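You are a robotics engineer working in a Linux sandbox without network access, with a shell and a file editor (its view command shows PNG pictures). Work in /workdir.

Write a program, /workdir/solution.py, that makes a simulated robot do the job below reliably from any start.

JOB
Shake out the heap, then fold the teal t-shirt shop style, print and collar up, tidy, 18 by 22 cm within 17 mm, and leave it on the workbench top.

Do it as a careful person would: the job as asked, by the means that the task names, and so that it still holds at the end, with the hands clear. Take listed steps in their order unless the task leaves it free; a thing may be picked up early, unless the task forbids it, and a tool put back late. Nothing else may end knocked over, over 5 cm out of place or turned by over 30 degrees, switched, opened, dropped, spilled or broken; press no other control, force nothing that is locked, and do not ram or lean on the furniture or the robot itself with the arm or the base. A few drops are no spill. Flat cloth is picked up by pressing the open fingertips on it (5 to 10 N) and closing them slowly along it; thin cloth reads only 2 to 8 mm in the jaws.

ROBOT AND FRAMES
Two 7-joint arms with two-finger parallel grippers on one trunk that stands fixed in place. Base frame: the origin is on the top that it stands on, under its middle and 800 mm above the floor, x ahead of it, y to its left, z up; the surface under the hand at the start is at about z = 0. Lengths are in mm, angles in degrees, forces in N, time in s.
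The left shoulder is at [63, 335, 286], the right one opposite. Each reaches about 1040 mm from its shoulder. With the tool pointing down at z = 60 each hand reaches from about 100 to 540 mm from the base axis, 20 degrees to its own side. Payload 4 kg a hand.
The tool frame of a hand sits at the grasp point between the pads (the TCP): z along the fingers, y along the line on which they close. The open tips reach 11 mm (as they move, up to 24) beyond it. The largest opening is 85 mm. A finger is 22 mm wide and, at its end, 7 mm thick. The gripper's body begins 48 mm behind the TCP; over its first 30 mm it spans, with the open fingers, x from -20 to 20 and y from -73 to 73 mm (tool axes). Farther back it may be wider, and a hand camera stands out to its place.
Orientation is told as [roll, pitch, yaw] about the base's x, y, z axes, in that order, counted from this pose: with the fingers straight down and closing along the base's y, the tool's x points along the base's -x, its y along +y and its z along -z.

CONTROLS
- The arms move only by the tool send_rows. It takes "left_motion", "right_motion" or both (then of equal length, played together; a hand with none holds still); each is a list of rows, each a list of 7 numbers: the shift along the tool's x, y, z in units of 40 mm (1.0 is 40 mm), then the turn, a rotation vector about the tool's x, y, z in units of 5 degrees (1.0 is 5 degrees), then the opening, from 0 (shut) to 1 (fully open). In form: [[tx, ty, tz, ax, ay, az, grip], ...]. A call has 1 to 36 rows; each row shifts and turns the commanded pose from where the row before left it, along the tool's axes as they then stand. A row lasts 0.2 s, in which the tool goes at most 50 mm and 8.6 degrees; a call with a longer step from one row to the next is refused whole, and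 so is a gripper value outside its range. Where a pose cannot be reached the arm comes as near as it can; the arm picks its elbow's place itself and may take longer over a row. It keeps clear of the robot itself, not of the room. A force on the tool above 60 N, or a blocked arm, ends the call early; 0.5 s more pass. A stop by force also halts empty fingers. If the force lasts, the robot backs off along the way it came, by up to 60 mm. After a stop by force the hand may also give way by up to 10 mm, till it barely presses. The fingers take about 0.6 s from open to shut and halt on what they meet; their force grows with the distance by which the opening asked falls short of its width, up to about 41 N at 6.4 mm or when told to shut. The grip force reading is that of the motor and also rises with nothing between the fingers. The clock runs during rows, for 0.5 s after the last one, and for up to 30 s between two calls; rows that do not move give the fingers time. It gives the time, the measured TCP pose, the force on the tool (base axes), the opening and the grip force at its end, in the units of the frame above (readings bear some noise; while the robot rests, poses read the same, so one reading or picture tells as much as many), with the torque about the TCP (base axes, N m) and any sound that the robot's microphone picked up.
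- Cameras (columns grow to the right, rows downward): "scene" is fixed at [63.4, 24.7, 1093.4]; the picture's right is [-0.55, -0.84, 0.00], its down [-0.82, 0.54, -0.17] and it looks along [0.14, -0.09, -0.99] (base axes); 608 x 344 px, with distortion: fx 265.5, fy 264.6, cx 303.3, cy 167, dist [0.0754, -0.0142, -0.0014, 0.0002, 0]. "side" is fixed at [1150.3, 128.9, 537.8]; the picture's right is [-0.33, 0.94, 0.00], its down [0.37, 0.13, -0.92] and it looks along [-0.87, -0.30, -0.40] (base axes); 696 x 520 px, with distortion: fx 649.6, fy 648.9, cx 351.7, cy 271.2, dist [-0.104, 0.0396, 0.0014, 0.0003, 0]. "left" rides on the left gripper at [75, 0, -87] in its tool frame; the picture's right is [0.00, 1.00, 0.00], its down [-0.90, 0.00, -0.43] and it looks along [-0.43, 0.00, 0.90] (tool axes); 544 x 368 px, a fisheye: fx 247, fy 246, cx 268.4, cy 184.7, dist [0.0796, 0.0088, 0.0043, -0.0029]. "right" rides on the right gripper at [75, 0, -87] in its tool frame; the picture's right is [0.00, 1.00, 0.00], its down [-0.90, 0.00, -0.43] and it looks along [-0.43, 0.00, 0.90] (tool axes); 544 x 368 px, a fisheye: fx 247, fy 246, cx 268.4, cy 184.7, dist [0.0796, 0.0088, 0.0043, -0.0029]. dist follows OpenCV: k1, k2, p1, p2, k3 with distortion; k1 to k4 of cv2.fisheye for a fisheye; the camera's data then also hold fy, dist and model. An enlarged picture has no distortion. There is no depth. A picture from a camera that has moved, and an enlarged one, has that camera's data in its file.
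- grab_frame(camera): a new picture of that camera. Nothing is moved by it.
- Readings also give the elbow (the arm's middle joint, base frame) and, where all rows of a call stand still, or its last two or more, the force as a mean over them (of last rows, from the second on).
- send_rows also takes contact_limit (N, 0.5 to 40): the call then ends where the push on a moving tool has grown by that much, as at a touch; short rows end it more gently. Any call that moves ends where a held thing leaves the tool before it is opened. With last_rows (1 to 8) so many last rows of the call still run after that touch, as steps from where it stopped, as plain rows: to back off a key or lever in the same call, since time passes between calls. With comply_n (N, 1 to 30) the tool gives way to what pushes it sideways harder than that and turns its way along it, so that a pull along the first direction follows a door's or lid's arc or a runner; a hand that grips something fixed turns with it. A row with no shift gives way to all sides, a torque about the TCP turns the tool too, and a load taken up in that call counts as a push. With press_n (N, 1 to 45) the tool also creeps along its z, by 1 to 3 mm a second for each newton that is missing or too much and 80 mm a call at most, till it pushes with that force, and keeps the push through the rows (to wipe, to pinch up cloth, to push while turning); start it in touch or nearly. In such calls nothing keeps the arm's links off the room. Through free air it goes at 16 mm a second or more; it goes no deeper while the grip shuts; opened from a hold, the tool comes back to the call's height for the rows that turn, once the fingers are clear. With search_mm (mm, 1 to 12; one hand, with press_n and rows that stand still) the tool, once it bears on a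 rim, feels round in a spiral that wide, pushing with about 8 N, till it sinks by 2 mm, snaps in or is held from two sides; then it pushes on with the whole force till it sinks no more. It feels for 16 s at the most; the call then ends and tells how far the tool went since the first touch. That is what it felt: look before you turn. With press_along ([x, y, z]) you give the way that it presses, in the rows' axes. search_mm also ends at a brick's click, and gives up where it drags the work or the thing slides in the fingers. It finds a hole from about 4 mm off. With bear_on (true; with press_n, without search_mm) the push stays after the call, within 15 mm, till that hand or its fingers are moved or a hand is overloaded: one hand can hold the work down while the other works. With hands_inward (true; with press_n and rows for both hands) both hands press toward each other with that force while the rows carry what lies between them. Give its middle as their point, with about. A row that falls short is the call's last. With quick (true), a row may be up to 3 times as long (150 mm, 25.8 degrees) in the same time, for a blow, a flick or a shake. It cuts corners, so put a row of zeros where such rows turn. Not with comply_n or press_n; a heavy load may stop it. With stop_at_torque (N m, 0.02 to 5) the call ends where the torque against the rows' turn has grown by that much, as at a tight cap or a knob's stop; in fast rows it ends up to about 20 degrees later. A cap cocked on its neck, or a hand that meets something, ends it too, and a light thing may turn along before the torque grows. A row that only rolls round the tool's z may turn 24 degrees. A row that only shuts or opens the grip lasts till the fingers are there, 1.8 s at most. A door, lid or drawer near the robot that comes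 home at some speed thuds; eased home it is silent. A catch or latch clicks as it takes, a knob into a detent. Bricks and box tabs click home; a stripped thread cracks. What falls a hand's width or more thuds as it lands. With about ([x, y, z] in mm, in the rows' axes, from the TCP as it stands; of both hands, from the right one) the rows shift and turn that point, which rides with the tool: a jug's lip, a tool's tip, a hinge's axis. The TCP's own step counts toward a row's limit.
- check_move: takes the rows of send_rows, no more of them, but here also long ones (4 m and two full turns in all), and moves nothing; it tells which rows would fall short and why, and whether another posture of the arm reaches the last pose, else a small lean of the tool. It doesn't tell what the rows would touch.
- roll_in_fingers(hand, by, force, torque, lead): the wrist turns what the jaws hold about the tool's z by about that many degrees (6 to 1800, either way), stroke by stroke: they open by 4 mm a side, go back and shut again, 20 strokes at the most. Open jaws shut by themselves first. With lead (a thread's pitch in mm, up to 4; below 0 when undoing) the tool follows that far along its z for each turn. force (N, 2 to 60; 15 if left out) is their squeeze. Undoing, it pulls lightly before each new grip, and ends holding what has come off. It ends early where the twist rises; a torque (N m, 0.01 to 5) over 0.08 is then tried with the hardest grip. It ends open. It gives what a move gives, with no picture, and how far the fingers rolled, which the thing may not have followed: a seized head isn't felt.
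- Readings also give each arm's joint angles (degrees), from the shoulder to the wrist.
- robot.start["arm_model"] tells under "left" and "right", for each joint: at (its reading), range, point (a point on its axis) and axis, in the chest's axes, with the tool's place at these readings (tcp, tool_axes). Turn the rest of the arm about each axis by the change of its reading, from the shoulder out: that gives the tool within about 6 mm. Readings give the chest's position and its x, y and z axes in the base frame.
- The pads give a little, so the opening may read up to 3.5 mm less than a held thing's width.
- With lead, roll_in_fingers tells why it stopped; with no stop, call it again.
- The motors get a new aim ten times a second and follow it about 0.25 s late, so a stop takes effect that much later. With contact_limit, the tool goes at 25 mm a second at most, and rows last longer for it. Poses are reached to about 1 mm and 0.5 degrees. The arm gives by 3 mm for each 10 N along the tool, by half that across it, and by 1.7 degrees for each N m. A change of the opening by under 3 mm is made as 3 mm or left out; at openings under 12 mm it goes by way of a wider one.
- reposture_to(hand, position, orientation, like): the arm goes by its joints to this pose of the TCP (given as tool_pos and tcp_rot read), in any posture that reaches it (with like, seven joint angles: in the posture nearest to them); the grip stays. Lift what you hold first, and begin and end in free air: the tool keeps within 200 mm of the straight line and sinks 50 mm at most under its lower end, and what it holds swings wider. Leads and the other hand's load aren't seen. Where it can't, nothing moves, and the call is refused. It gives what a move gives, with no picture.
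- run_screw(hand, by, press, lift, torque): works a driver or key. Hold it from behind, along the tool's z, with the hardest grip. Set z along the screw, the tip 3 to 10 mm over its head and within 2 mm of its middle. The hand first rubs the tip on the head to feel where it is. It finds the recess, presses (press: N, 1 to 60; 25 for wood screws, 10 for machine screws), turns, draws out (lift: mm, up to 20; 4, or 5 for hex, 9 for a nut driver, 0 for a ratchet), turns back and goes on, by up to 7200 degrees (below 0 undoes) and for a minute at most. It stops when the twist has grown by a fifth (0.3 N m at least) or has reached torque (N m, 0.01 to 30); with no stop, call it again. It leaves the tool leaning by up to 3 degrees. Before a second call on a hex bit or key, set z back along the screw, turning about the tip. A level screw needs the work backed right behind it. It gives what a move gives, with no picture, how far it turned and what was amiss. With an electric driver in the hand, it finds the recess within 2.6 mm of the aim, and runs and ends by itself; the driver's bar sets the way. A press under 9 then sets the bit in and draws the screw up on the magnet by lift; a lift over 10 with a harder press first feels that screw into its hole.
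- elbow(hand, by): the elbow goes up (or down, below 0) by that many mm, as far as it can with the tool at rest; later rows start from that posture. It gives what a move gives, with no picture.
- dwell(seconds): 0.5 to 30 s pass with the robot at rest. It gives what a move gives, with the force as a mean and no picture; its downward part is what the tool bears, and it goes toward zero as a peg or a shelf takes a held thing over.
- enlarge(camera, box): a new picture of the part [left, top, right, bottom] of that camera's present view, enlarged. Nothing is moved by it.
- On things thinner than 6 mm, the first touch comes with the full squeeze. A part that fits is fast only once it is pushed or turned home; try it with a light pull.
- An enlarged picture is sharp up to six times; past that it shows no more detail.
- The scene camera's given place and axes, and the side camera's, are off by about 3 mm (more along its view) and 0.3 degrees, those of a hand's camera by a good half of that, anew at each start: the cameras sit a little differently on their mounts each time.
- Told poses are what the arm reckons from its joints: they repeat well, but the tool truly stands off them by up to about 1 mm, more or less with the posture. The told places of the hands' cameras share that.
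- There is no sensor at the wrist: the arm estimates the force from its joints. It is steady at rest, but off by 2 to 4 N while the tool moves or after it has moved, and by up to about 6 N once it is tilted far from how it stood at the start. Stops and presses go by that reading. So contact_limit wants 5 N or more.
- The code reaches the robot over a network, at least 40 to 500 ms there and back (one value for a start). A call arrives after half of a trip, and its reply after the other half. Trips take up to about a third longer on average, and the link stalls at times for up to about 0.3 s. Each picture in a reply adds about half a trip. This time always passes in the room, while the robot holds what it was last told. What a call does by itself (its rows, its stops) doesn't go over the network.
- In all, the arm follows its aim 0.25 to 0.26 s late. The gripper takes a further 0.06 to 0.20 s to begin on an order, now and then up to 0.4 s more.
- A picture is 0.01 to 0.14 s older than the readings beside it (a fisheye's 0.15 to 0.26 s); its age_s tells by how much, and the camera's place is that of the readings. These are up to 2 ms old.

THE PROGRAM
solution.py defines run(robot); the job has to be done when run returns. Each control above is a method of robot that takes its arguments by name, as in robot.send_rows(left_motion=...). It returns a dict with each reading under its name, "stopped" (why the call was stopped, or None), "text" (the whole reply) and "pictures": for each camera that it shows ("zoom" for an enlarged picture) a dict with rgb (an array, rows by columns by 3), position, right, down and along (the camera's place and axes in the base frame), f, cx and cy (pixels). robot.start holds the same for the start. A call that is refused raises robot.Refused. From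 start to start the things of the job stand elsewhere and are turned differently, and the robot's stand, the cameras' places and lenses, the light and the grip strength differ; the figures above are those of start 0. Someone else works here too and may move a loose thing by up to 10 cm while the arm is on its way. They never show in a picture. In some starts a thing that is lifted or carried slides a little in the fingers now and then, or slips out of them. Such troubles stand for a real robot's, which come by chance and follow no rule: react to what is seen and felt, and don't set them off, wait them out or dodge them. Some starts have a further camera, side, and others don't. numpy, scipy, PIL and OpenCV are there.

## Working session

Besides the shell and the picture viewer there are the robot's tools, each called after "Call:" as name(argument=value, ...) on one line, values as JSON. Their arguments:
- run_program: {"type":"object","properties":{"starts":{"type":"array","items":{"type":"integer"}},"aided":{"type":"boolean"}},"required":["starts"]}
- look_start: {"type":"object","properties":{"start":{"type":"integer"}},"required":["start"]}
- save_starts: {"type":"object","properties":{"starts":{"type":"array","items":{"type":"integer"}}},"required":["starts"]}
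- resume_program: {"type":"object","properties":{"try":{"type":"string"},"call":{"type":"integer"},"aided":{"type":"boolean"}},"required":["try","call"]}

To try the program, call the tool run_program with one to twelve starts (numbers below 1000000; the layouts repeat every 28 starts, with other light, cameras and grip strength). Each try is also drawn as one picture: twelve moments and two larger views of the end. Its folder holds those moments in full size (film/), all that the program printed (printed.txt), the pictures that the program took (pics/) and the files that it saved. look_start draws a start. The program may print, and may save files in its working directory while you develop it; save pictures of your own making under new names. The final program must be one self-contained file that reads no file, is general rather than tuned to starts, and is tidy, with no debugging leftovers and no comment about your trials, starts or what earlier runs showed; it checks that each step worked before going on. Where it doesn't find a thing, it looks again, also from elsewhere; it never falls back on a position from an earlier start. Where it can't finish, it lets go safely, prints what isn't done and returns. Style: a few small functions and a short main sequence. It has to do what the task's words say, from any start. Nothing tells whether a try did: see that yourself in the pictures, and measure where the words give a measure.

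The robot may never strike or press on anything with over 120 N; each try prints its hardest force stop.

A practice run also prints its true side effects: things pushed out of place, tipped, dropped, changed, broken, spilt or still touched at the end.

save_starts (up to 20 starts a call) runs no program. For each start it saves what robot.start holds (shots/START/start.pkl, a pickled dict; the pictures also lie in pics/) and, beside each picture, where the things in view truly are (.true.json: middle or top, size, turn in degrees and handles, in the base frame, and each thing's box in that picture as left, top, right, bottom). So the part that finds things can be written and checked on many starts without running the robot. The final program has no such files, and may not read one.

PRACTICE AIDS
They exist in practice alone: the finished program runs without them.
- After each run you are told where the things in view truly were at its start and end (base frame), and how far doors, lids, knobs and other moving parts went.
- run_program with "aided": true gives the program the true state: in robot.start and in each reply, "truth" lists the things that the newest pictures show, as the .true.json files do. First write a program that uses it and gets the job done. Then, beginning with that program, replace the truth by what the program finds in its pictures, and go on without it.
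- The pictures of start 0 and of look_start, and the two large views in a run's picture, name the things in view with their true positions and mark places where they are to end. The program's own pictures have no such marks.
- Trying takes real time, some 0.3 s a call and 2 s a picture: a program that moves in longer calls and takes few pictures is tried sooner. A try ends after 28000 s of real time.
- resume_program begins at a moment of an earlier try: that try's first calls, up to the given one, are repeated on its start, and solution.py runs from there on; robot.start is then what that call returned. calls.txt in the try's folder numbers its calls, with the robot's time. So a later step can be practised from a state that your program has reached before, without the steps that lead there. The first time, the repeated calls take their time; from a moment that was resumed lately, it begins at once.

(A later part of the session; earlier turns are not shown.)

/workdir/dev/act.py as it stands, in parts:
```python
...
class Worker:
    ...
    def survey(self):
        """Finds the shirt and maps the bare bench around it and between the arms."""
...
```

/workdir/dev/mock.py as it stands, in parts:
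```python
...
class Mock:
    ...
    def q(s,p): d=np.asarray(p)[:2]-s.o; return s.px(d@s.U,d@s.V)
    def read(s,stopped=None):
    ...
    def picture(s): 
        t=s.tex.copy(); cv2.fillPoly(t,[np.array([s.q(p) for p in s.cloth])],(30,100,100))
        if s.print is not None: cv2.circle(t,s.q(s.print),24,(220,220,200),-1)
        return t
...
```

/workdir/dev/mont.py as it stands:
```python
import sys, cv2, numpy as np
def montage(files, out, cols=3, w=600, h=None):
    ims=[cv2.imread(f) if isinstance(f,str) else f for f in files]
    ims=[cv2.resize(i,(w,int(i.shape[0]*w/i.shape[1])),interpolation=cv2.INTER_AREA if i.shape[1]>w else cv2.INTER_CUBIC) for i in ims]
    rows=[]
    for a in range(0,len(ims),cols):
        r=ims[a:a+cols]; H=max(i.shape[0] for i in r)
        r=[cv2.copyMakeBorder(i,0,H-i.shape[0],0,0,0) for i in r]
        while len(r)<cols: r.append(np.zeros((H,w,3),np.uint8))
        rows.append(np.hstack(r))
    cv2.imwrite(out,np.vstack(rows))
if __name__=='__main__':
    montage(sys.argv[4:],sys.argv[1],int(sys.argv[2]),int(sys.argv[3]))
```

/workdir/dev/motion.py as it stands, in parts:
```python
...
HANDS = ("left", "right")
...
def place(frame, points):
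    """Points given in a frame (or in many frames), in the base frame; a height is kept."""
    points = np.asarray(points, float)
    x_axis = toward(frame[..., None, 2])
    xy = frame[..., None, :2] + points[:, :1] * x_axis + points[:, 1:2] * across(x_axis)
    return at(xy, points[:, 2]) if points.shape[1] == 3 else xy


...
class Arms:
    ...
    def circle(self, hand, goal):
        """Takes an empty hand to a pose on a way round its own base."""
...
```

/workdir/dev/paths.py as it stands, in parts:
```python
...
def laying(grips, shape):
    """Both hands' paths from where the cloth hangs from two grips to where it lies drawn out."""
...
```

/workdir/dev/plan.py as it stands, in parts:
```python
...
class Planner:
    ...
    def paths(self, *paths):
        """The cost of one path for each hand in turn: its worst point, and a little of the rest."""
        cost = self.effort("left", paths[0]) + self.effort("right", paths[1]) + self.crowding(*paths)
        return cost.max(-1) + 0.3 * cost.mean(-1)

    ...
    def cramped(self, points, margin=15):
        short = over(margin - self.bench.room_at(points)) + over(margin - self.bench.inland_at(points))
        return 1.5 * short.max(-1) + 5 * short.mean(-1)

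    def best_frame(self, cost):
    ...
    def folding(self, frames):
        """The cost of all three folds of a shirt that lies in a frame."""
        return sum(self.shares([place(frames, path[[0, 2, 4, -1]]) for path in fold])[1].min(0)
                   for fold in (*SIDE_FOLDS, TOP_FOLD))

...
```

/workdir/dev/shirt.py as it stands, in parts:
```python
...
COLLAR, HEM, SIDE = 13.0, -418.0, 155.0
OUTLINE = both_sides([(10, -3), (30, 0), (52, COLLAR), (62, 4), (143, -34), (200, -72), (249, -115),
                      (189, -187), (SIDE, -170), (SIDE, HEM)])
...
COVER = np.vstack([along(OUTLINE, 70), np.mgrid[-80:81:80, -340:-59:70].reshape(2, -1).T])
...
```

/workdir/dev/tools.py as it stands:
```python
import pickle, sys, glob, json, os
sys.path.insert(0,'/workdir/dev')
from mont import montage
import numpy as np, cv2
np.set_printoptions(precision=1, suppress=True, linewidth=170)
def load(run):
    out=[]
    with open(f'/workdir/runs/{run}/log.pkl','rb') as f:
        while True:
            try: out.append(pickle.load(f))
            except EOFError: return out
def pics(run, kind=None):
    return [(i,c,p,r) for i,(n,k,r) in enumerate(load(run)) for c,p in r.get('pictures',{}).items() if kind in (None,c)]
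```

```bash
cd /workdir; cat dev/act.py dev/main.py
```

```text
# ---------------------------------------------------------------- handling the cloth

def shortening(opening):
    """How far the fingertips draw back as they open."""
    return 13.3 * (opening / OPEN) ** 2.8


class Worker:
    def __init__(self, robot):
        self.robot, self.arms, self.bench = robot, Arms(robot), Bench()
        self.planner = Planner(self.arms, self.bench)
        self.cloth = None
        self.pinched = []

    def travel(self, goals, busy=None):
        """Takes empty hands to their goals. A hand without one is parked clear of the other's places."""
        arms, planner = self.arms, self.planner
        busy = np.array([p[:3] for p in goals.values()]) if busy is None else busy
        goals = {h: goals[h] if h in goals else planner.parking(h, busy) for h in HANDS}
        first, second = sorted(HANDS, key=lambda h: planner.crowding(
            *(goals[h][:3] if each == h else arms.now(each)[:3] for each in HANDS)))
        if not arms.swing(first, goals[first]):
            arms.swing(second, planner.parking(second, np.linspace(arms.now(first), goals[first], 5)[:, :3]))
            if not arms.swing(first, goals[first]):
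                arms.circle(first, goals[first])
        if not arms.swing(second, goals[second]):
            arms.circle(second, goals[second])

    def view_of(self, target, turn=0):
        goals = self.planner.viewpoints(target, turn)
        self.travel(goals)
        self.arms.follow({h: [p] for h, p in goals.items()})
        return View([self.robot.grab_frame(camera=c)["pictures"][c] for c in ("scene", *goals)], self.arms.bodies())

    def survey(self):
        """Finds the shirt and maps the bare bench around it and between the arms."""
        pictures = self.robot.start["pictures"]
        first = View([pictures[c] for c in ("scene", *HANDS)], self.arms.bodies())
        self.cloth = self.bench.find_cloth(first)
        if self.cloth is not None:
            self.bench.add(first, self.cloth)
        second = self.view_of(np.array([280.0, 0.0]))
        self.cloth = self.bench.find_cloth(second) if self.cloth is None else self.cloth
        sight = self.look()
        self.bench.add(second, self.cloth)
        return sight

    def look(self):
        for attempt, elsewhere in enumerate([(300, 0), (400, 450), (400, -450), (100, 750), (100, -750), (300, 0)]):
            with contextlib.suppress(Trouble):
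                view = self.view_of(np.array(elsewhere, float) if self.cloth is None else self.cloth, 7 * attempt)
                self.cloth = self.bench.find_cloth(view)
                sight = None if self.cloth is None else Sight(view, self.cloth)
                if sight and sight.area > 12000 and sight.hidden < 0.08 + 0.1 * attempt:
                    self.cloth = sight.middle
                    self.bench.add(view, self.cloth)
                    return sight
        raise Lost("the shirt is not to be seen")

    def worn(self, *spots):
        """A cost that keeps the hands from trying the same pinch over and over."""
        return sum(4 * over(40 - norm(spot[:2] - before)) for spot in spots for before in self.pinched)

    def pinch(self, paths, outwards, turns=0, height=18):
        """Presses the open fingertips on the cloth where the paths begin, and closes them along it."""
        arms = self.arms
        self.pinched += [path[0, :2] for path in paths.values()]
        grips = {h: self.planner.grip(h, path, outwards[h], turns, paths.get(other(h))) for h, path in paths.items()}
        self.travel({h: arms.reach(h, at(p, 150), p[3], p[4:6]) for h, p in grips.items()}, np.vstack([*paths.values()]))
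        arms.follow({h: [p + pose(UP * z, 0) for z in (110, 85, 65, 48, 32, height)] for h, p in grips.items()})
        for hand, p in grips.items():
            if not arms.follow({hand: [p - pose(UP * 14, 0)]}, step=5, contact_limit=6):
                raise Trouble("the fingers did not meet the bench")
        ways = {}
        for hand in grips:
            touch = arms.now(hand)
            ways[hand] = [pose(touch[:3] + UP * (shortening(PINCH) - shortening(opening) + 0.1 * i - 1.3),
                               touch[3], touch[4:6], opening)
                          for i, opening in enumerate(PINCH * np.array([0.8, 0.6, 0.4, 0.2, 0, 0]))]
        arms.follow(ways)
        if not all(arms.holds(h) for h in grips):
            raise Trouble("the fingers closed on nothing")
        return {h: p[3] for h, p in grips.items()}

    def carry(self, paths, yaws, **options):
        """Takes the hands along paths, each with one yaw or with one for each point."""
        ways = {h: [self.arms.reach(h, tip, yaw) for tip, yaw in zip(path, np.broadcast_to(yaws[h], len(path)))]
                for h, path in paths.items()}
        return self.arms.follow(ways, **options)

    def release(self, hands, onward):
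        """Opens the fingers, slips them off the cloth's edge and lifts them."""
        ways = {}
        for hand in hands:
            p = self.arms.now(hand)
            rise = 0.4 * np.abs(p[4:6] @ toward(p[3] + 90))
            ways[hand] = [self.arms.reach(hand, p[:3] + at(onward[:2] * ahead, up), p[3], p[4:6], opening)
                          for ahead, up, opening in ((1, rise / 2, 18), (2, rise, 36), (4, rise, 36), (45, rise, 36),
                                                     (45, 150, 36))]
        self.arms.follow(ways, step=30)

    def shake(self, hands, stroke, times):
        down = {h: np.append(self.arms.tool(h)[1].T @ (-stroke * UP / 40), [0, 0, 0, 0]) for h in hands}
        stopped = self.arms.send({h: [row.tolist(), (-row).tolist()] * times for h, row in down.items()}, quick=True)
        if stopped:
            raise Trouble(stopped)

    def let_go(self, hand):
        p = self.arms.now(hand)
        with contextlib.suppress(Trouble):
            self.arms.follow({hand: [self.arms.reach(hand, at(p, z), p[3], p[4:6], PINCH)
                                     for z in (p[2] + 2, p[2] + 4, p[2] + 6, max(p[2] + 8, 200))]})

    def put_down(self):
        """Lets go of whatever is held, low over the bare bench, and lifts the hands."""
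        arms = self.arms
        first, last = sorted(HANDS, key=lambda h: (arms.holds(h), self.bench.room_at(arms.now(h))))
        self.let_go(first)
        p = arms.now(last)
        if arms.holds(last) and p[2] > 100:
            spots = self.bench.grid.xy[self.bench.room > 60]
            costs = (self.planner.effort(last, at(spots, 100)) + 0.3 * norm(spots - p[:2])
                     + over(130 - self.bench.room_at(spots)) + over(250 - norm(spots - arms.now(first)[:2])))
            self.cloth = spots[np.argmin(costs)]
            with contextlib.suppress(Trouble):
                self.carry({last: [at(self.cloth, p[2]), at(self.cloth, 90)]}, {last: p[3]})
        self.let_go(last)

    def shake_out(self, sight, tips, head_hand):
        """Lifts the shirt by one of some tips, shakes it, and draws it out with that tip toward a given hand."""
        arms, planner = self.arms, self.planner

        def cost(choice):
            hand, point, blunt = choice
            spot = at(sight.tip(point)[0], 0)
            return planner.effort(hand, spot) + 600 * blunt - 0.3 * norm(point - sight.middle) + self.worn(spot)

        hand, point, _ = min(((h, *tip) for h in HANDS for tip in tips), key=cost)
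        spot, outward = sight.tip(point)
        hang, frame = planner.strip(hand, spot, head_hand)
        tail, head = place(frame, [(0, -STRIP), (0, 0)])
        onward = unit(head - tail)
        path = np.array([at(spot, 200), at(hang, HANG), at(tail + 40 * onward, STRIP - 60),
                         at(tail + 200 * onward, 240), at(head, 10)])
        if norm(hang - tail) > 150:
            path[2:4, 2] = 250, 150
        bearings = arms.bearing(hand, path)
        yaws = planner.grip(hand, path[-1:], onward)[3] + bearings - bearings[-1]
        yaws[0] = self.pinch({hand: path}, {hand: outward}, bearings - bearings[0], 24)[hand]
        self.carry({hand: path[:2]}, {hand: [yaws[0], bearings[1] + 180]})
        arms.raise_elbows()
        self.shake([hand], 70, 3)
        self.carry({hand: path[2:3]}, {hand: yaws[2]})
        arms.raise_elbows()
        self.carry({hand: path[3:]}, {hand: yaws[3:]}, step=36)
        self.release([hand], onward)
        self.cloth = (head + tail) / 2

    def lay(self, spots, grips, shape, frame, stretch=False, narrow=0):
        """Lifts the shirt by two places, shakes it, and lays it down drawn out in a frame."""
        arms = self.arms
        ways = np.array([place(frame, path) for path in laying(grips, shape)])
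        held = at([spot for spot, _ in spots], 120)
        *leads, turns = turning(held + 80 * UP, ways[:, 0])
        paths = dict(zip(HANDS, np.concatenate([held[:, None], leads, ways], 1)))
        turns = np.concatenate([[0], turns, np.full(ways.shape[1], turns[-1] + turns[0])])
        yaws = self.pinch(paths, {h: outward for h, (_, outward) in zip(HANDS, spots)}, turns)
        self.carry({h: path[:6] for h, path in paths.items()}, {h: yaws[h] + turns[:6] for h in HANDS})
        arms.raise_elbows()
        yaws = {h: yaws[h] + turns[-1] for h in HANDS}
        apart, onward = unit(ways[:, :1] - ways[::-1, :1]), unit(ways[0, -1] - ways[0, -2])
        if stretch:
            self.carry(dict(zip(HANDS, ways[:, :1] + 70 * apart)), yaws, step=8, contact_limit=5)
            ways += apart * (norm(arms.now("left")[:2] - arms.now("right")[:2]) - 16 - norm(grips[0] - grips[1])) / 2
            self.carry(dict(zip(HANDS, ways[:, :1])), yaws)
        self.shake(HANDS, 50, 2)
        ending = ways[:, 3:4]
        if narrow:
            ending = ending + np.concatenate([UP * up - onward * behind - narrow * inward * apart for up, behind, inward
                                              in ((140, 130, 0), (12, 30, 1), (4, 10, 1), (0, 0, 0))], 1)
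        self.carry(dict(zip(HANDS, np.concatenate([ways[:, 1:3], ending], 1))), yaws, step=35)
        self.release(HANDS, onward)
        self.cloth = place(frame, shape).mean(0)

    def spread_by_ends(self, sight, head_hand):
        """Holds the drawn-out shirt by its two ends, so that it falls open. Tells whether both are in reach."""
        planner, ends = self.planner, [sight.tip(point) for point in sight.ends()]
        cost, spots = min(((planner.paths(*(at([spot], 0) for spot, _ in order)), order)
                           for order in (ends, ends[::-1])), key=lambda option: option[0])
        if cost + self.worn(*(spot for spot, _ in spots)) > 500:
            return False
        held = np.array([spot for spot, _ in spots])
        shape = along(both_sides([(235, 0), (190, -260), (90, -310)]), 70)
        plans = []
        for side in (1, -1):
            grips = np.array([(side, 0), (-side, 0)]) * 0.46 * norm(held[0] - held[1])
            tail = np.sign(grips[HANDS.index(other(head_hand)), 0])
            later = {head_hand: [(tail * 84, -285, 0)], other(head_hand): [(tail * 235, 0, 0)]}
            then = lambda frames: 0.5 * planner.paths(*(place(frames, later[h]) for h in HANDS))
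            if not SIDEWAYS:
                then = lambda frames: 0.5 * planner.shares([place(frames, [(x, -200, 0)]) for x in (140, -140)])[1].min(0)
            plans.append((*planner.lay(held, grips, shape, then), grips))
        _, frame, grips = min(plans, key=lambda plan: plan[0])
        self.lay(spots, grips, shape, frame, stretch=True)
        return True

    def lay_face_down(self, sight, frame, limit):
        """Takes the shirt by two places that lie open and lays it on its print. Tells whether there was a way."""
        planner, plans = self.planner, []
        flip = MIRROR if sight.print_area() > 600 else 1
        for marks, extra in holds():
            spots = [sight.edge(frame, mark) for mark in marks]
            held = np.array([spot for spot, _ in spots])
            line = RIM[gap(RIM, *marks[:, 0]) < 45]
            if sight.matches(frame, line) < 0.6 or norm(within(frame, held) - marks[:, 0]).max() > 50:
                continue
            for order in ([0, 1], [1, 0]):
                reach = planner.paths(*at(held[order, None], 0)) + self.worn(*held) + extra
                if reach < limit:
                    grips = within(frame, held[order]) * flip
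                    cost, goal = planner.lay(held[order], grips, COVER, lambda frames: 0.7 * planner.folding(frames))
                    plans.append((reach + cost, [spots[i] for i in order], grips, goal))
        note(f"plans {[(round(p[0]), p[2].round().tolist()) for p in plans]} limit {limit:.0f}")
        if not plans or min(plan[0] for plan in plans) > limit:
            return False
        _, spots, grips, goal = min(plans, key=lambda plan: plan[0])
        self.lay(spots, grips, COVER, goal, narrow=NARROW * (grips[0, 0] * grips[1, 0] < 0))
        return True

    def fold(self, frame, fold):
        """Pinches the cloth where one or two paths begin and carries it over along them."""
        shares, costs = self.planner.shares([place(frame, path) for path in fold])
        paths = shares[np.argmin(costs)]
        note(f"fold cost {costs.min():.0f} from {[p[0, :2].round().tolist() for p in fold]} to {[p[-1, :2].round().tolist() for p in fold]}")
        onward = unit(np.subtract(*place(frame, fold[0][[-1, 0], :2])))
        yaws = self.pinch(paths, dict.fromkeys(paths, onward))
        self.carry({h: path[1:] for h, path in paths.items()}, yaws, step=30)
        self.release(paths, onward)


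# ---------------------------------------------------------------- the job

SIDEWAYS, NARROW, TOP_HANDS, STRICT = True, 45, 1, True
SIDE_HOLD = SLEEVE_TOP


def holds():
    """Pairs of marks to lay the shirt by, each with a cost."""
    side = np.array([SIDE_HOLD, HEM_CORNER])
    return [(np.array([SHOULDER, SHOULDER * MIRROR]), 250 * SIDEWAYS), (side, 250 * (not SIDEWAYS)), (side * MIRROR, 250 * (not SIDEWAYS))]


def lies_flat(sight, frame):
    low, high = sight.bounds(frame)
    note(f"body {sight.matches(frame, BODY):.2f} low {low.round()} high {high.round()}")
    if not STRICT:
        return sight.matches(frame, BODY) > 0.6 and sight.print_area() < 300 and sight.area > 115000
    return sight.matches(frame, BODY) > 0.85 and min(-low[0], high[0]) > 180 and sight.print_area() < 300


def flatten(worker, sight, rounds=10):
    """Shakes the shirt out until it lies flat on its print, where it can be folded."""
    least, sleeve_hand = worker.planner.fold_place()
    head_hand = sleeve_hand if SIDEWAYS else "left"
    limit, drawn_out = 1.7 * least + 450, False
    for _ in range(rounds):
        frame = sight.fit(RIM)
        known = sight.matches(frame, RIM) > 0.45
        note(f"area {sight.area} share {sight.matches(frame, RIM):.2f} print {sight.print_area()} folding {worker.planner.folding(frame):.0f} least {least:.0f} {sleeve_hand}", sight, frame)
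        if lies_flat(sight, frame) and worker.planner.folding(frame) < limit:
            return sight, frame
        try:
            if known and worker.lay_face_down(sight, frame, limit):
                drawn_out = False
            elif drawn_out and norm(np.subtract(*sight.ends())) > 400 and worker.spread_by_ends(sight, head_hand):
                drawn_out = False
            else:
                cuffs = place(frame, [SLEEVE[0], SLEEVE[0] * MIRROR])
                tips = [(point, blunt - known * (norm(cuffs - point).min() < 50)) for point, blunt in sight.tips()]
                worker.shake_out(sight, tips, head_hand)
                drawn_out = True
        except Trouble as trouble:
            print("Starting a step over:", str(trouble)[:80])
            worker.put_down()
        sight = worker.look()
    raise Trouble("the shirt does not lie flat")


def fold_sides(worker, sight, frame):
    """Folds one side onto the back, then the other, so that the strip gets its width."""
    crease = WIDTH / 2
    for side in (1, -1):
        spots = [sight.edge(frame, mark * (side, 1))[0] for mark in (SLEEVE, HEM_SIDE)]
        worker.fold(frame, side_fold(within(frame, spots), crease))
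        sight = worker.look()
        frame = sight.fit(BODY[BODY[:, 0] < 60], frame) if side == 1 else sight.squared(frame)
        low, high = sight.bounds(frame)
        note(f"rect {(high - low).round()} low {low.round()} high {high.round()} fill {sight.area / (high - low).prod():.2f}", sight, frame)
        crease = high[0] - WIDTH
        if side == 1 and abs(high[0] - WIDTH / 2) > 20:
            raise Trouble("the first side is not folded straight")
    return sight, frame


def fold_top(worker, sight, frame):
    """Folds the collar's end down onto the hem, which turns the print up."""
    marks = [NECK] if TOP_HANDS == 1 else [np.array([(x, -3), (0, 1)]) for x in (72, -72)]
    worker.fold(frame, top_fold(within(frame, [sight.edge(frame, mark)[0] for mark in marks])))
    sight = worker.look()
    frame = sight.squared(frame)
    low, high = sight.bounds(frame)
    note(f"rect {(high - low).round()} fill {sight.area / (high - low).prod():.2f} print {sight.print_area()}", sight, frame)
    print("size", (high - low).round(), f"fill {sight.area / (high - low).prod():.2f}")


def run(robot):
    robot = instrument(robot)
    worker = Worker(robot)
    try:
        sight, frame = flatten(worker, worker.survey(), ROUNDS)
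        fold_top(worker, *fold_sides(worker, sight, frame))
        robot.grab_frame(camera="side")
    except (Trouble, Lost) as trouble:
        print("Not done:", str(trouble)[:80])
        worker.put_down()


ROUNDS = 6
```

```bash
cd /workdir; cat dev/mock.py dev/log.py dev/x0.py dev/build.sh dev/x1.py; cat dev/sights.py dev/close.py; cat dev/ids.txt | head -40
```

```text
from tools import *
import time
src=open('solution.py').read(); exec(src)
def bench_frame(s):
    T=[t for f in glob.glob(f'/workdir/shots/{s}/pics/*.true.json') for t in json.load(open(f))['things']]
    b=[t for t in T if t['name']=='workbench top'][0]; sh=[t for t in T if 'shirt' in t['name']][0]
    o=np.array(b['top'][:2]); U=toward(b['yaw'])
    if (np.array(sh['centre'][:2])-o)@U>0: U=-U
    return o,U,across(U),sh
class Mock:
    class Refused(Exception): pass
    def __init__(s,n):
        s.start=pickle.load(open(f'/workdir/shots/{n}/start.pkl','rb')); s.o,s.U,s.V,sh=bench_frame(n)
        s.a=Arms(s); s.st={h:list(s.a.tool(h)) for h in HANDS}; s.w={h:85. for h in HANDS}; s.t=0; s.j7={h:s.start[h+'_joint angles'][6] for h in HANDS}
        s.cloth=np.array(sh['centre'][:2])+np.array([r*toward(a) for a,r in zip(range(0,360,40),(90,95,100,90,125,90,100,95,110))]); s.print=None
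        s.tex=np.full((500,1000,3),70,np.uint8); R=lambda u0,v0,u1,v1,c:cv2.rectangle(s.tex,s.px(u0,v0),s.px(u1,v1),c,-1)
        R(-980,-362,980,220,(200,190,170))
        for b in ((-745,-65,-660,10),(-770,90,-685,160),(-980,-90,-800,220),(45,90,160,230),(525,15,980,170),(550,-90,980,-35)): R(*b,(60,60,120))
        for p,r in ((s.a.shoulder['left'],50),(s.a.shoulder['right'],50),(np.zeros(2),55)): cv2.circle(s.tex,s.q(p),int(r/2),(120,120,130),-1)
        s.trace=[]; s.worst=0; s.start['truth']=[sh]
    def px(s,u,v): return (int(u/2+500),int(250-v/2))
    def q(s,p): d=np.asarray(p)[:2]-s.o; return s.px(d@s.U,d@s.V)
    def read(s,stopped=None):
        r={'time_s':round(s.t,1),'stopped':stopped,'text':''}
        for h,(p,A) in s.st.items():
            tip=p+TIP*A[:,2]; lean=unit(A[:2,2])*between(A[:,2],-UP); e,w,st=arm_points(s.a.shoulder[h],tip,lean)
            up=Rotation.from_rotvec([-lean[1],lean[0],0],degrees=True).as_matrix()@A
            j=s.a.wrist_sign[h]*(s.a.bearing(h,p)+180-heading(-up[:,0])); s.j7[h]+=wrap(j-s.j7[h])
            if st>15 or abs(s.j7[h])>172: s.say.add(f'{h[0]} strain {st:.0f} j7 {s.j7[h]:.0f} z {tip[2]:.0f}')
            r.update({h+'_tool_pos':p.round(1).tolist(),h+'_tcp_rot':Rotation.from_matrix(A@DOWN).as_euler('xyz',degrees=True).tolist(),h+'_gripper_width':max(s.w[h],3),h+'_grip_force':0,h+'_force':[0,0,0],h+'_elbow':e.tolist(),h+'_joint angles':[0]*6+[s.j7[h]]})
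        return r
    say=set()
    def send_rows(s,contact_limit=None,quick=False,**k):
        n=len(next(iter(k.values()))); assert n<=36; s.t+=0.7
        for i in range(n):
            s.t+=0.2
            for key,rows in k.items():
                h=key.split('_')[0]; r=np.array(rows[i]); p,A=s.st[h]; f=3 if quick else 1
                assert norm(r[:3])*40<=50*f and norm(r[3:6])*5<=8.6*f and 0<=r[6]<=1,(r,i,n)
                s.st[h]=[p+A@r[:3]*40,A@Rotation.from_rotvec(r[3:6]*5,degrees=True).as_matrix()]; s.w[h]=r[6]*85
                tip=s.st[h][0]+TIP*s.st[h][1][:,2]
                if s.w[h]<5: s.trace.append((h,tip))
                if contact_limit and (tip[2]<0 or (tip[2]>100 and i>3)): return s.read('touch')
        return s.read()
    def reposture_to(s,hand,position,orientation,like):
        s.st[hand]=[np.array(position),Rotation.from_euler('xyz',orientation,degrees=True).as_matrix()@DOWN]; s.j7[hand]=like[6]; s.t+=2; return s.read()
    def elbow(s,**k): return s.read()
    def picture(s): 
        t=s.tex.copy(); cv2.fillPoly(t,[np.array([s.q(p) for p in s.cloth])],(30,100,100))
        if s.print is not None: cv2.circle(t,s.q(s.print),24,(220,220,200),-1)
        return t
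    def enlarge(s,**k): return {}
    def grab_frame(s,camera):
        p=dict(s.start['pictures'][camera]); H,W=p['rgb'].shape[:2]
        if camera in HANDS:
            t,A=s.st[camera]; p.update(position=t+A@[75,0,-87],right=A@[0,1,0],down=A@unit([-.9,0,-.43]),along=A@unit([-.43,0,.9]))
        v,u=np.mgrid[:H,:W]; x,y=(u-p['cx'])/p['f'],(v-p['cy'])/p['f']; r=np.hypot(x,y)+1e-9
        if camera in HANDS:
            th=np.linspace(0,1.5,200); k=np.tan(np.interp(r,th*np.polyval([*p['dist'][::-1],1],th**2),th))/r; x,y=x*k,y*k
        else: p['dist']=[0]*5
        d=x[...,None]*p['right']+y[...,None]*p['down']+p['along']; P=np.array(p['position'])+d*((4-p['position'][2])/np.minimum(d[...,2],-1e-3))[...,None]
        D=P[...,:2]-s.o; p['rgb']=cv2.remap(s.picture(),(D@s.U/2+500).astype('f4'),(250-D@s.V/2).astype('f4'),cv2.INTER_LINEAR)
        return {'pictures':{camera:p}}
ims=[]; os.makedirs('/tmp/mock',exist_ok=True); os.chdir('/tmp/mock')
def shot(M,text):
    im=M.picture()[...,::-1].copy()
    for h,p in M.trace: cv2.circle(im,M.q(p),2+int(p[2]/80),(0,0,255) if h=='left' else (255,0,0),1)
    M.trace=[]; im=im[110:460,120:820].copy(); cv2.putText(im,text,(5,35),0,1.2,(0,255,255),3); ims.append(im)
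    print(' ',text,sorted(M.say)[:3],end=';'); M.say.clear()
for n in map(int,sys.argv[1:]):
    exec(src); M=Mock(n); last={}
    def hook(cls,name,after,before=None):
        f=getattr(cls,name)
        def g(*a,**k):
            if before: before(*a[1:],**k)
            r=f(*a,**k); after(r,*a[1:],**k); return r
        setattr(cls,name,g)
    hook(Planner,'strip',lambda r,*a:last.update(strip=r[1]))
    hook(Planner,'lay',lambda r,*a:last.update(cost=min(r[0],last.get('cost',1e9))))
    def tip(r,*a): M.print=None; M.cloth=place(last['strip'],[(0,12),(-25,-20),(-70,-250),(-70,-380),(0,-445),(70,-380),(70,-250),(25,-20)]); shot(M,f'{n} tip')
    hook(Worker,'shake_out',tip)
    def laid(r,spots,grips,shape,frame,stretch=False,**k):
        M.print=None
        if stretch:
            head=np.argmin([norm(s[0]-last['strip'][:2]) for s in spots]); sg=-np.sign(grips[head][0])
            P=np.vstack([OUTLINE[:10],OUTLINE[13:]]); a,b=np.array([-219,-151]),np.array([155,-412]); x=unit(b-a); T=lambda P:(P-(a+b)/2)@np.array([x,across(x)]).T*[sg,-1]
            M.cloth=place(frame,T(P))
            if sg*int(os.environ.get('CUFF',1))>0: M.print=place(frame,T(np.array([[0.,-132]])))[0]
        else: M.cloth=place(frame,OUTLINE); last['lo'],last['hi']=np.array([-999.,-999]),np.array([999.,999]); last['frame']=frame
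        shot(M,f"lay {last.pop('cost'):.0f}")
    hook(Worker,'lay',laid)
    def folded(r,frame,fold,*a):
        s,e=within(last['frame'],place(frame,fold[0][[0,-1],:2]))
        if abs(s[0]-e[0])>50: last['hi' if s[0]>0 else 'lo'][0]=(s[0]+e[0]-np.sign(s[0])*9)/2; M.cloth=place(last['frame'],np.clip(RIM,last['lo'],last['hi']))
        else:
            shot(M,'folds'); M.cloth=place(last['frame'],np.clip(RIM,last['lo'],[last['hi'][0],-200])); M.print=place(last['frame'],[(0,-280)])[0]
    hook(Worker,'fold',folded)
    t0=time.time(); k=len(ims); run(M); print(f'\n{n}: sim {M.t:.0f} cpu {time.time()-t0:.0f}')
    if os.environ.get('V'): print(''.join(l[:170].rstrip()+'\n' for l in open('log.txt') if l.startswith('NOTE')))
    ims=ims[:k+4]+[np.zeros_like(ims[0])]*(k+4-len(ims))
montage(ims,'/workdir/v/a.png',4,425)


import pickle, time
LOG = None
class Logged:
    def __init__(s, robot):
        s.r = robot; s.start = robot.start; s.Refused = robot.Refused; s.t0 = time.time(); s.n = 0; s.k = 0; s.truth = None; s.t = 0
        s.f = open('log.pkl', 'wb'); pickle.dump(('start', {}, dict(robot.start)), s.f); s.txt = open('log.txt', 'w')
    def say(s, *a): print(*a, file=s.txt, flush=True)
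    def __getattr__(s, name):
        def call(**kw):
            try:
                r = getattr(s.r, name)(**kw)
            except s.Refused as e:
                s.say('REFUSED', name, kw.get('hand'), np.round(kw.get('position', 0)), e); raise
            s.n += 1; s.t = r.get('time_s') or s.t
            pickle.dump((name, kw, dict(r)), s.f); s.f.flush()
            line = f"#{s.n} {name} t={r.get('time_s')} real={time.time()-s.t0:.0f} " + ' '.join(f'{k}={len(v) if "motion" in k else np.round(v).astype(int).tolist() if isinstance(v, list) else v}' for k, v in kw.items() if k != 'orientation')
            if r.get('stopped'): line += f" STOP={r['stopped'][:100]}"
            for h in ('left', 'right'):
                if h + '_tool_pos' in r and (h + '_motion' in kw or kw.get('hand') == h):
                    line += f"\n     {h[0]} p={r[h+'_tool_pos']} r={[round(x) for x in r[h+'_tcp_rot']]} F={r[h+'_force']} w={r[h+'_gripper_width']} g={r[h+'_grip_force']} q={[round(x) for x in r[h+'_joint angles']]}"
            extra = [l for l in r.get('text', '').split('\n') if not l.startswith(('left_', 'right_', 'chest', 'time_s', 'stopped in')) and 'joints allow' not in l]
            if extra and name not in ('grab_frame', 'enlarge'): line += '\n     ' + ' | '.join(extra)[:300]
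            for t in r.get('truth', []):
                if 'shirt' in t['name']: s.truth = t
            s.say(line)
            return r
        return call
def note(text, sight=None, frame=None):
    if LOG is None: return
    LOG.say(f'NOTE #{LOG.n} t={LOG.t}', text)
    if sight is not None:
        LOG.k += 1
        if LOG.truth:
            t = LOG.truth; c = np.array(t['corners'])[:, :2]
            LOG.say(f"TRUTH open={t.get('lies_open')} top={t['top_z']} size={norm(c - np.roll(c, 1, 0)).round()[:2]}", {k: v for k, v in t.items() if k not in ('name', 'box', 'corners', 'lies_open', 'top_z')})
        pickle.dump((text, sight.view.pictures, sight.grid.origin + 510, frame, LOG.truth, LOG.n), open(f'sight{LOG.k:02d}.pkl', 'wb'))
def snap(worker, hand, rad=90):
    p = LOG.start['pictures'].get('side') or SIDE_CAM.setdefault('p', None) or SIDE_CAM.__setitem__('p', LOG.grab_frame(camera='side')['pictures']['side']) or SIDE_CAM['p']
    P = worker.arms.now(hand)[:3] - UP * (rad - 90); (u, v), r = project(p, P), p['f'] * rad / ((P - p['position']) @ p['along']); H, W = p['rgb'].shape[:2]
    if r < u < W - r and r < v < H - r:
        LOG.enlarge(camera='side', box=[float(x) for x in (max(0, u - 1.3 * r), v - r, min(W, u + 1.3 * r), v + r)])
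SIDE_CAM = {}
def instrument(robot):
    global LOG
    LOG = Logged(robot)
    init = Sight.__init__
    def keep(s, view, middle): init(s, view, middle); s.view = view
    Sight.__init__ = keep
    def logged(cls, name):
        f = getattr(cls, name)
        def g(*a, **k):
            t = time.process_time(); r = f(*a, **k); LOG.say('PLAN', name, str(r).replace('\n', ' ')[:200], f'{time.process_time() - t:.1f}s'); return r
        setattr(cls, name, g)
    np.set_printoptions(precision=0, suppress=True)
    for n in ('lay', 'strip'): logged(Planner, n)
    if 'variant' in globals(): variant(robot)
    return LOG
IDS = {0: (549, -244), 1: (169, -573), 2: (123, -67), 3: (582, -325), 4: (496, -242), 5: (586, -296), 6: (77, 850), 7: (511, -254), 8: (39, 843), 9: (47, 808), 10: (481, -174), 11: (519, -224), 12: (614, -310), 13: (580, -326), 14: (164, -96), 15: (419, -230), 16: (368, 545), 17: (46, 836), 18: (528, -258), 19: (513, -303), 20: (586, -309), 21: (52, 805), 22: (488, -166), 23: (423, -245), 24: (408, -227), 25: (64, 812), 26: (531, -237), 27: (441, -222)}
def start_id(robot):
    c = [t for t in robot.start['truth'] if 'shirt' in t['name']][0]['centre'][:2]
    return min(IDS, key=lambda s: norm(np.subtract(IDS[s], c)))

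#!/bin/sh
cd /workdir/dev
if [ "$1" = final ]; then cat motion.py vision.py shirt.py paths.py plan.py act.py main.py | grep -v '^ *note(\|instrument(robot)' > ../solution.py
else cat motion.py vision.py shirt.py paths.py plan.py act.py main.py log.py $1 > ../solution.py; fi


AFTER = "shoulders"
def variant(robot):
    global LAY_LEAN, FOLD_LEAN, AFTER
    k = int(robot.start['pictures']['scene']['rgb'].sum()) % 4
    LAY_LEAN = FOLD_LEAN = 30 * (k % 2)
    AFTER = ("shoulders", "hem")[k // 2]
    print('variant', LAY_LEAN, AFTER)
    rel, shake = Worker.release, Worker.shake
    def release(s, hands, onward):
        if len(hands) == 2: snap(s, 'left', 110)
        rel(s, hands, onward)
    def shaken(s, hands, *a):
        shake(s, hands, *a)
        if len(hands) == 2: LOG.grab_frame(camera='side')
    Worker.release, Worker.shake = release, shaken
from tools import *
exec(''.join(open(f'dev/{n}.py').read() for n in ('motion','vision','shirt')))
def sight_of(f):
    text,pictures,mid,frame,truth,n=pickle.load(open(f,'rb')); v=View([],None); v.pictures=pictures
    return Sight(v,mid),v,text,frame,truth,n
def draw(f,half=330,overlay=True):
    s,v,text,frame,truth,n=sight_of(f)
    g=Grid(s.middle,2*half,2*half/400); acc=np.zeros((g.count,g.count,3)); w=np.zeros((g.count,g.count,1))
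    for (rgb,clear,_),(p,_) in zip(v.layers(g,4),v.pictures):
        k=clear[...,None]*(1 if p.get('model')=='fisheye' else .01); acc+=k*rgb; w+=k
    im=(acc/(w+1e-9)).astype(np.uint8)[...,::-1].copy()
    if overlay and frame is not None and not text.startswith('rect'):
        pts=along(OUTLINE,12); m=np.abs(s.depth_at(place(frame,pts)))<8
        for q,k in zip(g.cells(place(frame,pts)),m): cv2.circle(im,tuple(q.astype(int)),1,(0,255,0) if k else (0,0,255),-1)
    im=np.ascontiguousarray(np.rot90(im[::-1]))
    words=text.split()
    t=(f"{words[3]} f{words[7]}" if words[0]=='area' else text[5:17])+(f" o{truth.get('lies_open')} z{truth['top_z']:.0f}" if truth else '')
    cv2.putText(im,f"{f.split('start')[1].split('/')[0]} #{n} {t}",(4,22),0,0.7,(0,255,255),2)
    return im
if __name__=='__main__':
    cols=int(sys.argv[1]); ims=[]
    for run in sys.argv[2:]:
        run,_,sel=run.partition(':'); fs=sorted(glob.glob(f'runs/{run}/sight*.pkl'))
        if sel: fs=eval(f'fs[{sel}]')
        row=[draw(f) for f in fs]; ims+=row+[np.zeros_like(row[0])]*(-len(row)%cols)
    montage(ims,'v/a.png',cols,1700//cols)
from sights import *
# args: cols half run:index[:camidx] ... shirt-frame aligned raw view from one hand camera
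cols,half=int(sys.argv[1]),float(sys.argv[2]); ims=[]
for a in sys.argv[3:]:
    run,i,*rest=a.split(':'); f=sorted(glob.glob(f'runs/{run}/sight*.pkl'))[int(i)]
    s,v,text,frame,truth,n=sight_of(f); cy=float(rest[0]) if rest else -200; asp=float(rest[1]) if len(rest)>1 else 1
    x,y=np.meshgrid(np.arange(-half,half,1.),np.arange(cy+half*asp,cy-half*asp,-1.)); P=at(place(frame,np.stack([x,y],-1).reshape(-1,2)).reshape(x.shape+(2,)),4)
    im=np.zeros(x.shape+(3,),np.uint8); order=sorted(v.pictures,key=lambda pc:(pc[0].get('model')=='fisheye',cv2.remap(pc[1],project(pc[0],P).astype('f4'),None,0).sum()))
    for p,c in order:
        m=project(p,P).astype('f4'); k=cv2.remap(c,m,None,0)>0; im[k]=cv2.remap(p['rgb'],m,None,cv2.INTER_CUBIC)[k]
    im=np.clip(im[...,::-1]*(125/np.median(im[...,1][is_teal(im)])),0,255).astype(np.uint8).copy()
    for q in along(OUTLINE,14): cv2.circle(im,(int(q[0]+half),int(cy+half*asp-q[1])),1,(0,0,255),-1)
    cv2.putText(im,f"{run[9:]} #{n}",(4,22),0,0.7,(0,255,255),2); ims.append(im)
montage(ims,'v/a.png',cols,min(1700//cols,int(2*half)))
IDS = {0: (549, -244), 1: (169, -573), 2: (123, -67), 3: (582, -325), 4: (496, -242), 5: (586, -296), 6: (77, 850), 7: (511, -254), 8: (39, 843), 9: (47, 808), 10: (481, -174), 11: (519, -224), 12: (614, -310), 13: (580, -326), 14: (164, -96), 15: (419, -230), 16: (368, 545), 17: (46, 836), 18: (528, -258), 19: (513, -303), 20: (586, -309), 21: (52, 805), 22: (488, -166), 23: (423, -245), 24: (408, -227), 25: (64, 812), 26: (531, -237), 27: (441, -222)}
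def start_id(robot):
    c = [t for t in robot.start['truth'] if 'shirt' in t['name']][0]['centre'][:2]
    return min(IDS, key=lambda s: norm(np.subtract(IDS[s], c)))
```

```bash
cd /workdir; dev/build.sh x0.py; rm -f v/a.png; time V=1 python3 dev/mock.py 6 2>&1 | tail -60
```

```text
  6 tip [];  lay 49 [];  6 tip [];  lay 46 [];  6 tip [];  lay 48 [];Not done: the shirt does not lie flat

6: sim 196 cpu 23
NOTE #11 t=9.8 area 29024 share 0.19 print 0 folding 3535 least 125 left
NOTE #11 t=9.8 body 0.04 low [-246. -223.] high [-22. -25.]
NOTE #27 t=41.1 area 46004 share 0.27 print 0 folding 2711 least 125 left
NOTE #27 t=41.1 body 0.38 low [-156. -430.] high [10. 17.]
NOTE #45 t=71.2 area 106980 share 0.68 print 8 folding 3182 least 125 left
NOTE #45 t=71.2 body 0.52 low [-250. -418.] high [247.  12.]
NOTE #45 t=71.2 plans [(1218, [[-117.0, -39.0], [114.0, -38.0]]), (921, [[205.0, -97.0], [144.0, -408.0]])] limit 663
NOTE #61 t=102.5 area 45976 share 0.27 print 0 folding 2355 least 125 left
NOTE #61 t=102.5 body 0.38 low [  -8. -431.] high [156.  16.]
NOTE #79 t=132.6 area 106980 share 0.68 print 8 folding 3180 least 125 left
NOTE #79 t=132.6 body 0.52 low [-250. -418.] high [247.  12.]
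NOTE #79 t=132.6 plans [(1218, [[-117.0, -39.0], [114.0, -38.0]]), (921, [[205.0, -97.0], [144.0, -408.0]])] limit 663
NOTE #95 t=162.9 area 45880 share 0.27 print 0 folding 1774 least 125 left
NOTE #95 t=162.9 body 0.38 low [  -8. -432.] high [156.  16.]

real	0m24.819s
user	0m22.891s
sys	0m1.693s
```

View /workdir/v/a.png

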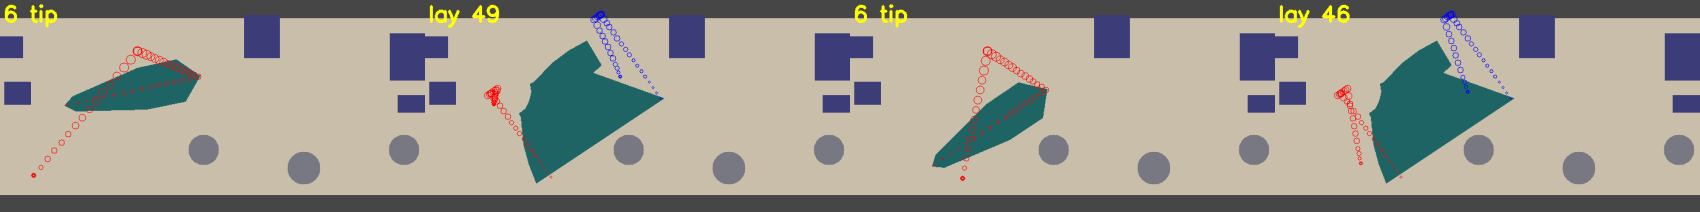

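```bash
cd /workdir; cat dev/tools.py; cat > dev/t11.py <<'EOF'
import sys
src=open('dev/mock.py').read().split('ims=[]; os.makedirs')[0]
exec(src)
os.makedirs('/tmp/mock',exist_ok=True); os.chdir('/tmp/mock')
ims=[]
for n in map(int,sys.argv[1:]):
    M=Mock(n); W=Worker(M); W.survey(); P=W.planner
    uv=lambda p: np.round([(np.asarray(p)[...,:2]-M.o)@M.U,(np.asarray(p)[...,:2]-M.o)@M.V]).T.tolist()
    least,fr=P.best_frame(lambda f:P.folding(f)+P.cramped(place(f,COVER)))
    print(n,'least',round(least),uv(place(fr,[(0,0),(0,HEM)])))
    for name,G in (('side',[(205,-97),(144,-408)]),('side m',[(-205,-97),(-144,-408)]),('shoulder',[(117,-39),(-117,-39)]),('hem',[(144,-408),(-144,-408)])):
        best=None
        for order in ([0,1],[1,0]):
            grips=np.array(G,float)[order]
            def parts(frames):
                ways=[place(frames,path) for path in laying(grips,COVER)]
                return P.paths(*ways),P.cramped(place(frames,COVER)),0.7*P.folding(frames)
            c,f=P.best_frame(lambda f:sum(parts(f)))
            if best is None or c<best[0]: best=(c,f,grips,[round(float(x)) for x in parts(f)],order)
        c,f,grips,pp,order=best
        print('  ',name,order,round(c),pp,uv(place(f,[(0,0),(0,HEM)])))
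        M.cloth=place(f,OUTLINE); im=M.picture()[...,::-1].copy()
        for h,path in zip(HANDS,laying(grips,COVER)):
            for p in place(f,path): cv2.circle(im,M.q(p),2+int(p[2]/40),(0,0,255) if h=='left' else (255,0,0),2)
        im=im[60:500,120:820].copy(); cv2.putText(im,f'{n} {name} {c:.0f}',(5,35),0,1.2,(0,255,255),3); ims.append(im)
montage(ims,'/workdir/v/a.png',4,425)
EOF
rm -f v/a.png; python3 dev/t11.py 6 9 17 1
```

```text
import pickle, sys, glob, json, os
sys.path.insert(0,'/workdir/dev')
from mont import montage
import numpy as np, cv2
np.set_printoptions(precision=1, suppress=True, linewidth=170)
def load(run):
    out=[]
    with open(f'/workdir/runs/{run}/log.pkl','rb') as f:
        while True:
            try: out.append(pickle.load(f))
            except EOFError: return out
def pics(run, kind=None):
    return [(i,c,p,r) for i,(n,k,r) in enumerate(load(run)) for c,p in r.get('pictures',{}).items() if kind in (None,c)]
6 least 125 [[-492.0, -151.0], [-130.0, 58.0]]
   side [1, 0] 366 [144, 105, 117] [[8.0, 73.0], [-315.0, -192.0]]
   side m [0, 1] 307 [148, 74, 85] [[-412.0, -147.0], [-31.0, 25.0]]
   shoulder [0, 1] 486 [121, 110, 254] [[300.0, -51.0], [-95.0, 85.0]]
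   hem [0, 1] 547 [204, 109, 233] [[280.0, -71.0], [-111.0, 77.0]]
9 least 89 [[-514.0, -179.0], [-173.0, 63.0]]
   side [1, 0] 365 [144, 104, 117] [[-42.0, 73.0], [-365.0, -192.0]]
   side m [0, 1] 300 [148, 67, 85] [[-462.0, -147.0], [-81.0, 25.0]]
   shoulder [0, 1] 496 [122, 112, 262] [[246.0, -51.0], [-149.0, 85.0]]
   hem [1, 0] 505 [355, 55, 96] [[-430.0, -43.0], [-15.0, 8.0]]
17 least 174 [[-408.0, -217.0], [-119.0, 85.0]]
   side [1, 0] 429 [148, 88, 193] [[-32.0, 111.0], [-299.0, -211.0]]
   side m [0, 1] 336 [134, 83, 118] [[-384.0, -177.0], [-27.0, 40.0]]
   shoulder [1, 0] 855 [638, 95, 122] [[-384.0, -57.0], [24.0, 32.0]]
   hem [1, 0] 690 [434, 92, 164] [[-392.0, -45.0], [16.0, 44.0]]
1 least 346 [[-540.0, 79.0], [-339.0, -288.0]]
   side [1, 0] 615 [49, 79, 486] [[-488.0, 87.0], [-231.0, -242.0]]
   side m [1, 0] 686 [351, 69, 267] [[-484.0, 95.0], [-327.0, -293.0]]
   shoulder [1, 0] 866 [214, 106, 546] [[44.0, -313.0], [-55.0, 93.0]]
   hem [1, 0] 740 [275, 72, 394] [[24.0, -289.0], [-112.0, 106.0]]
```

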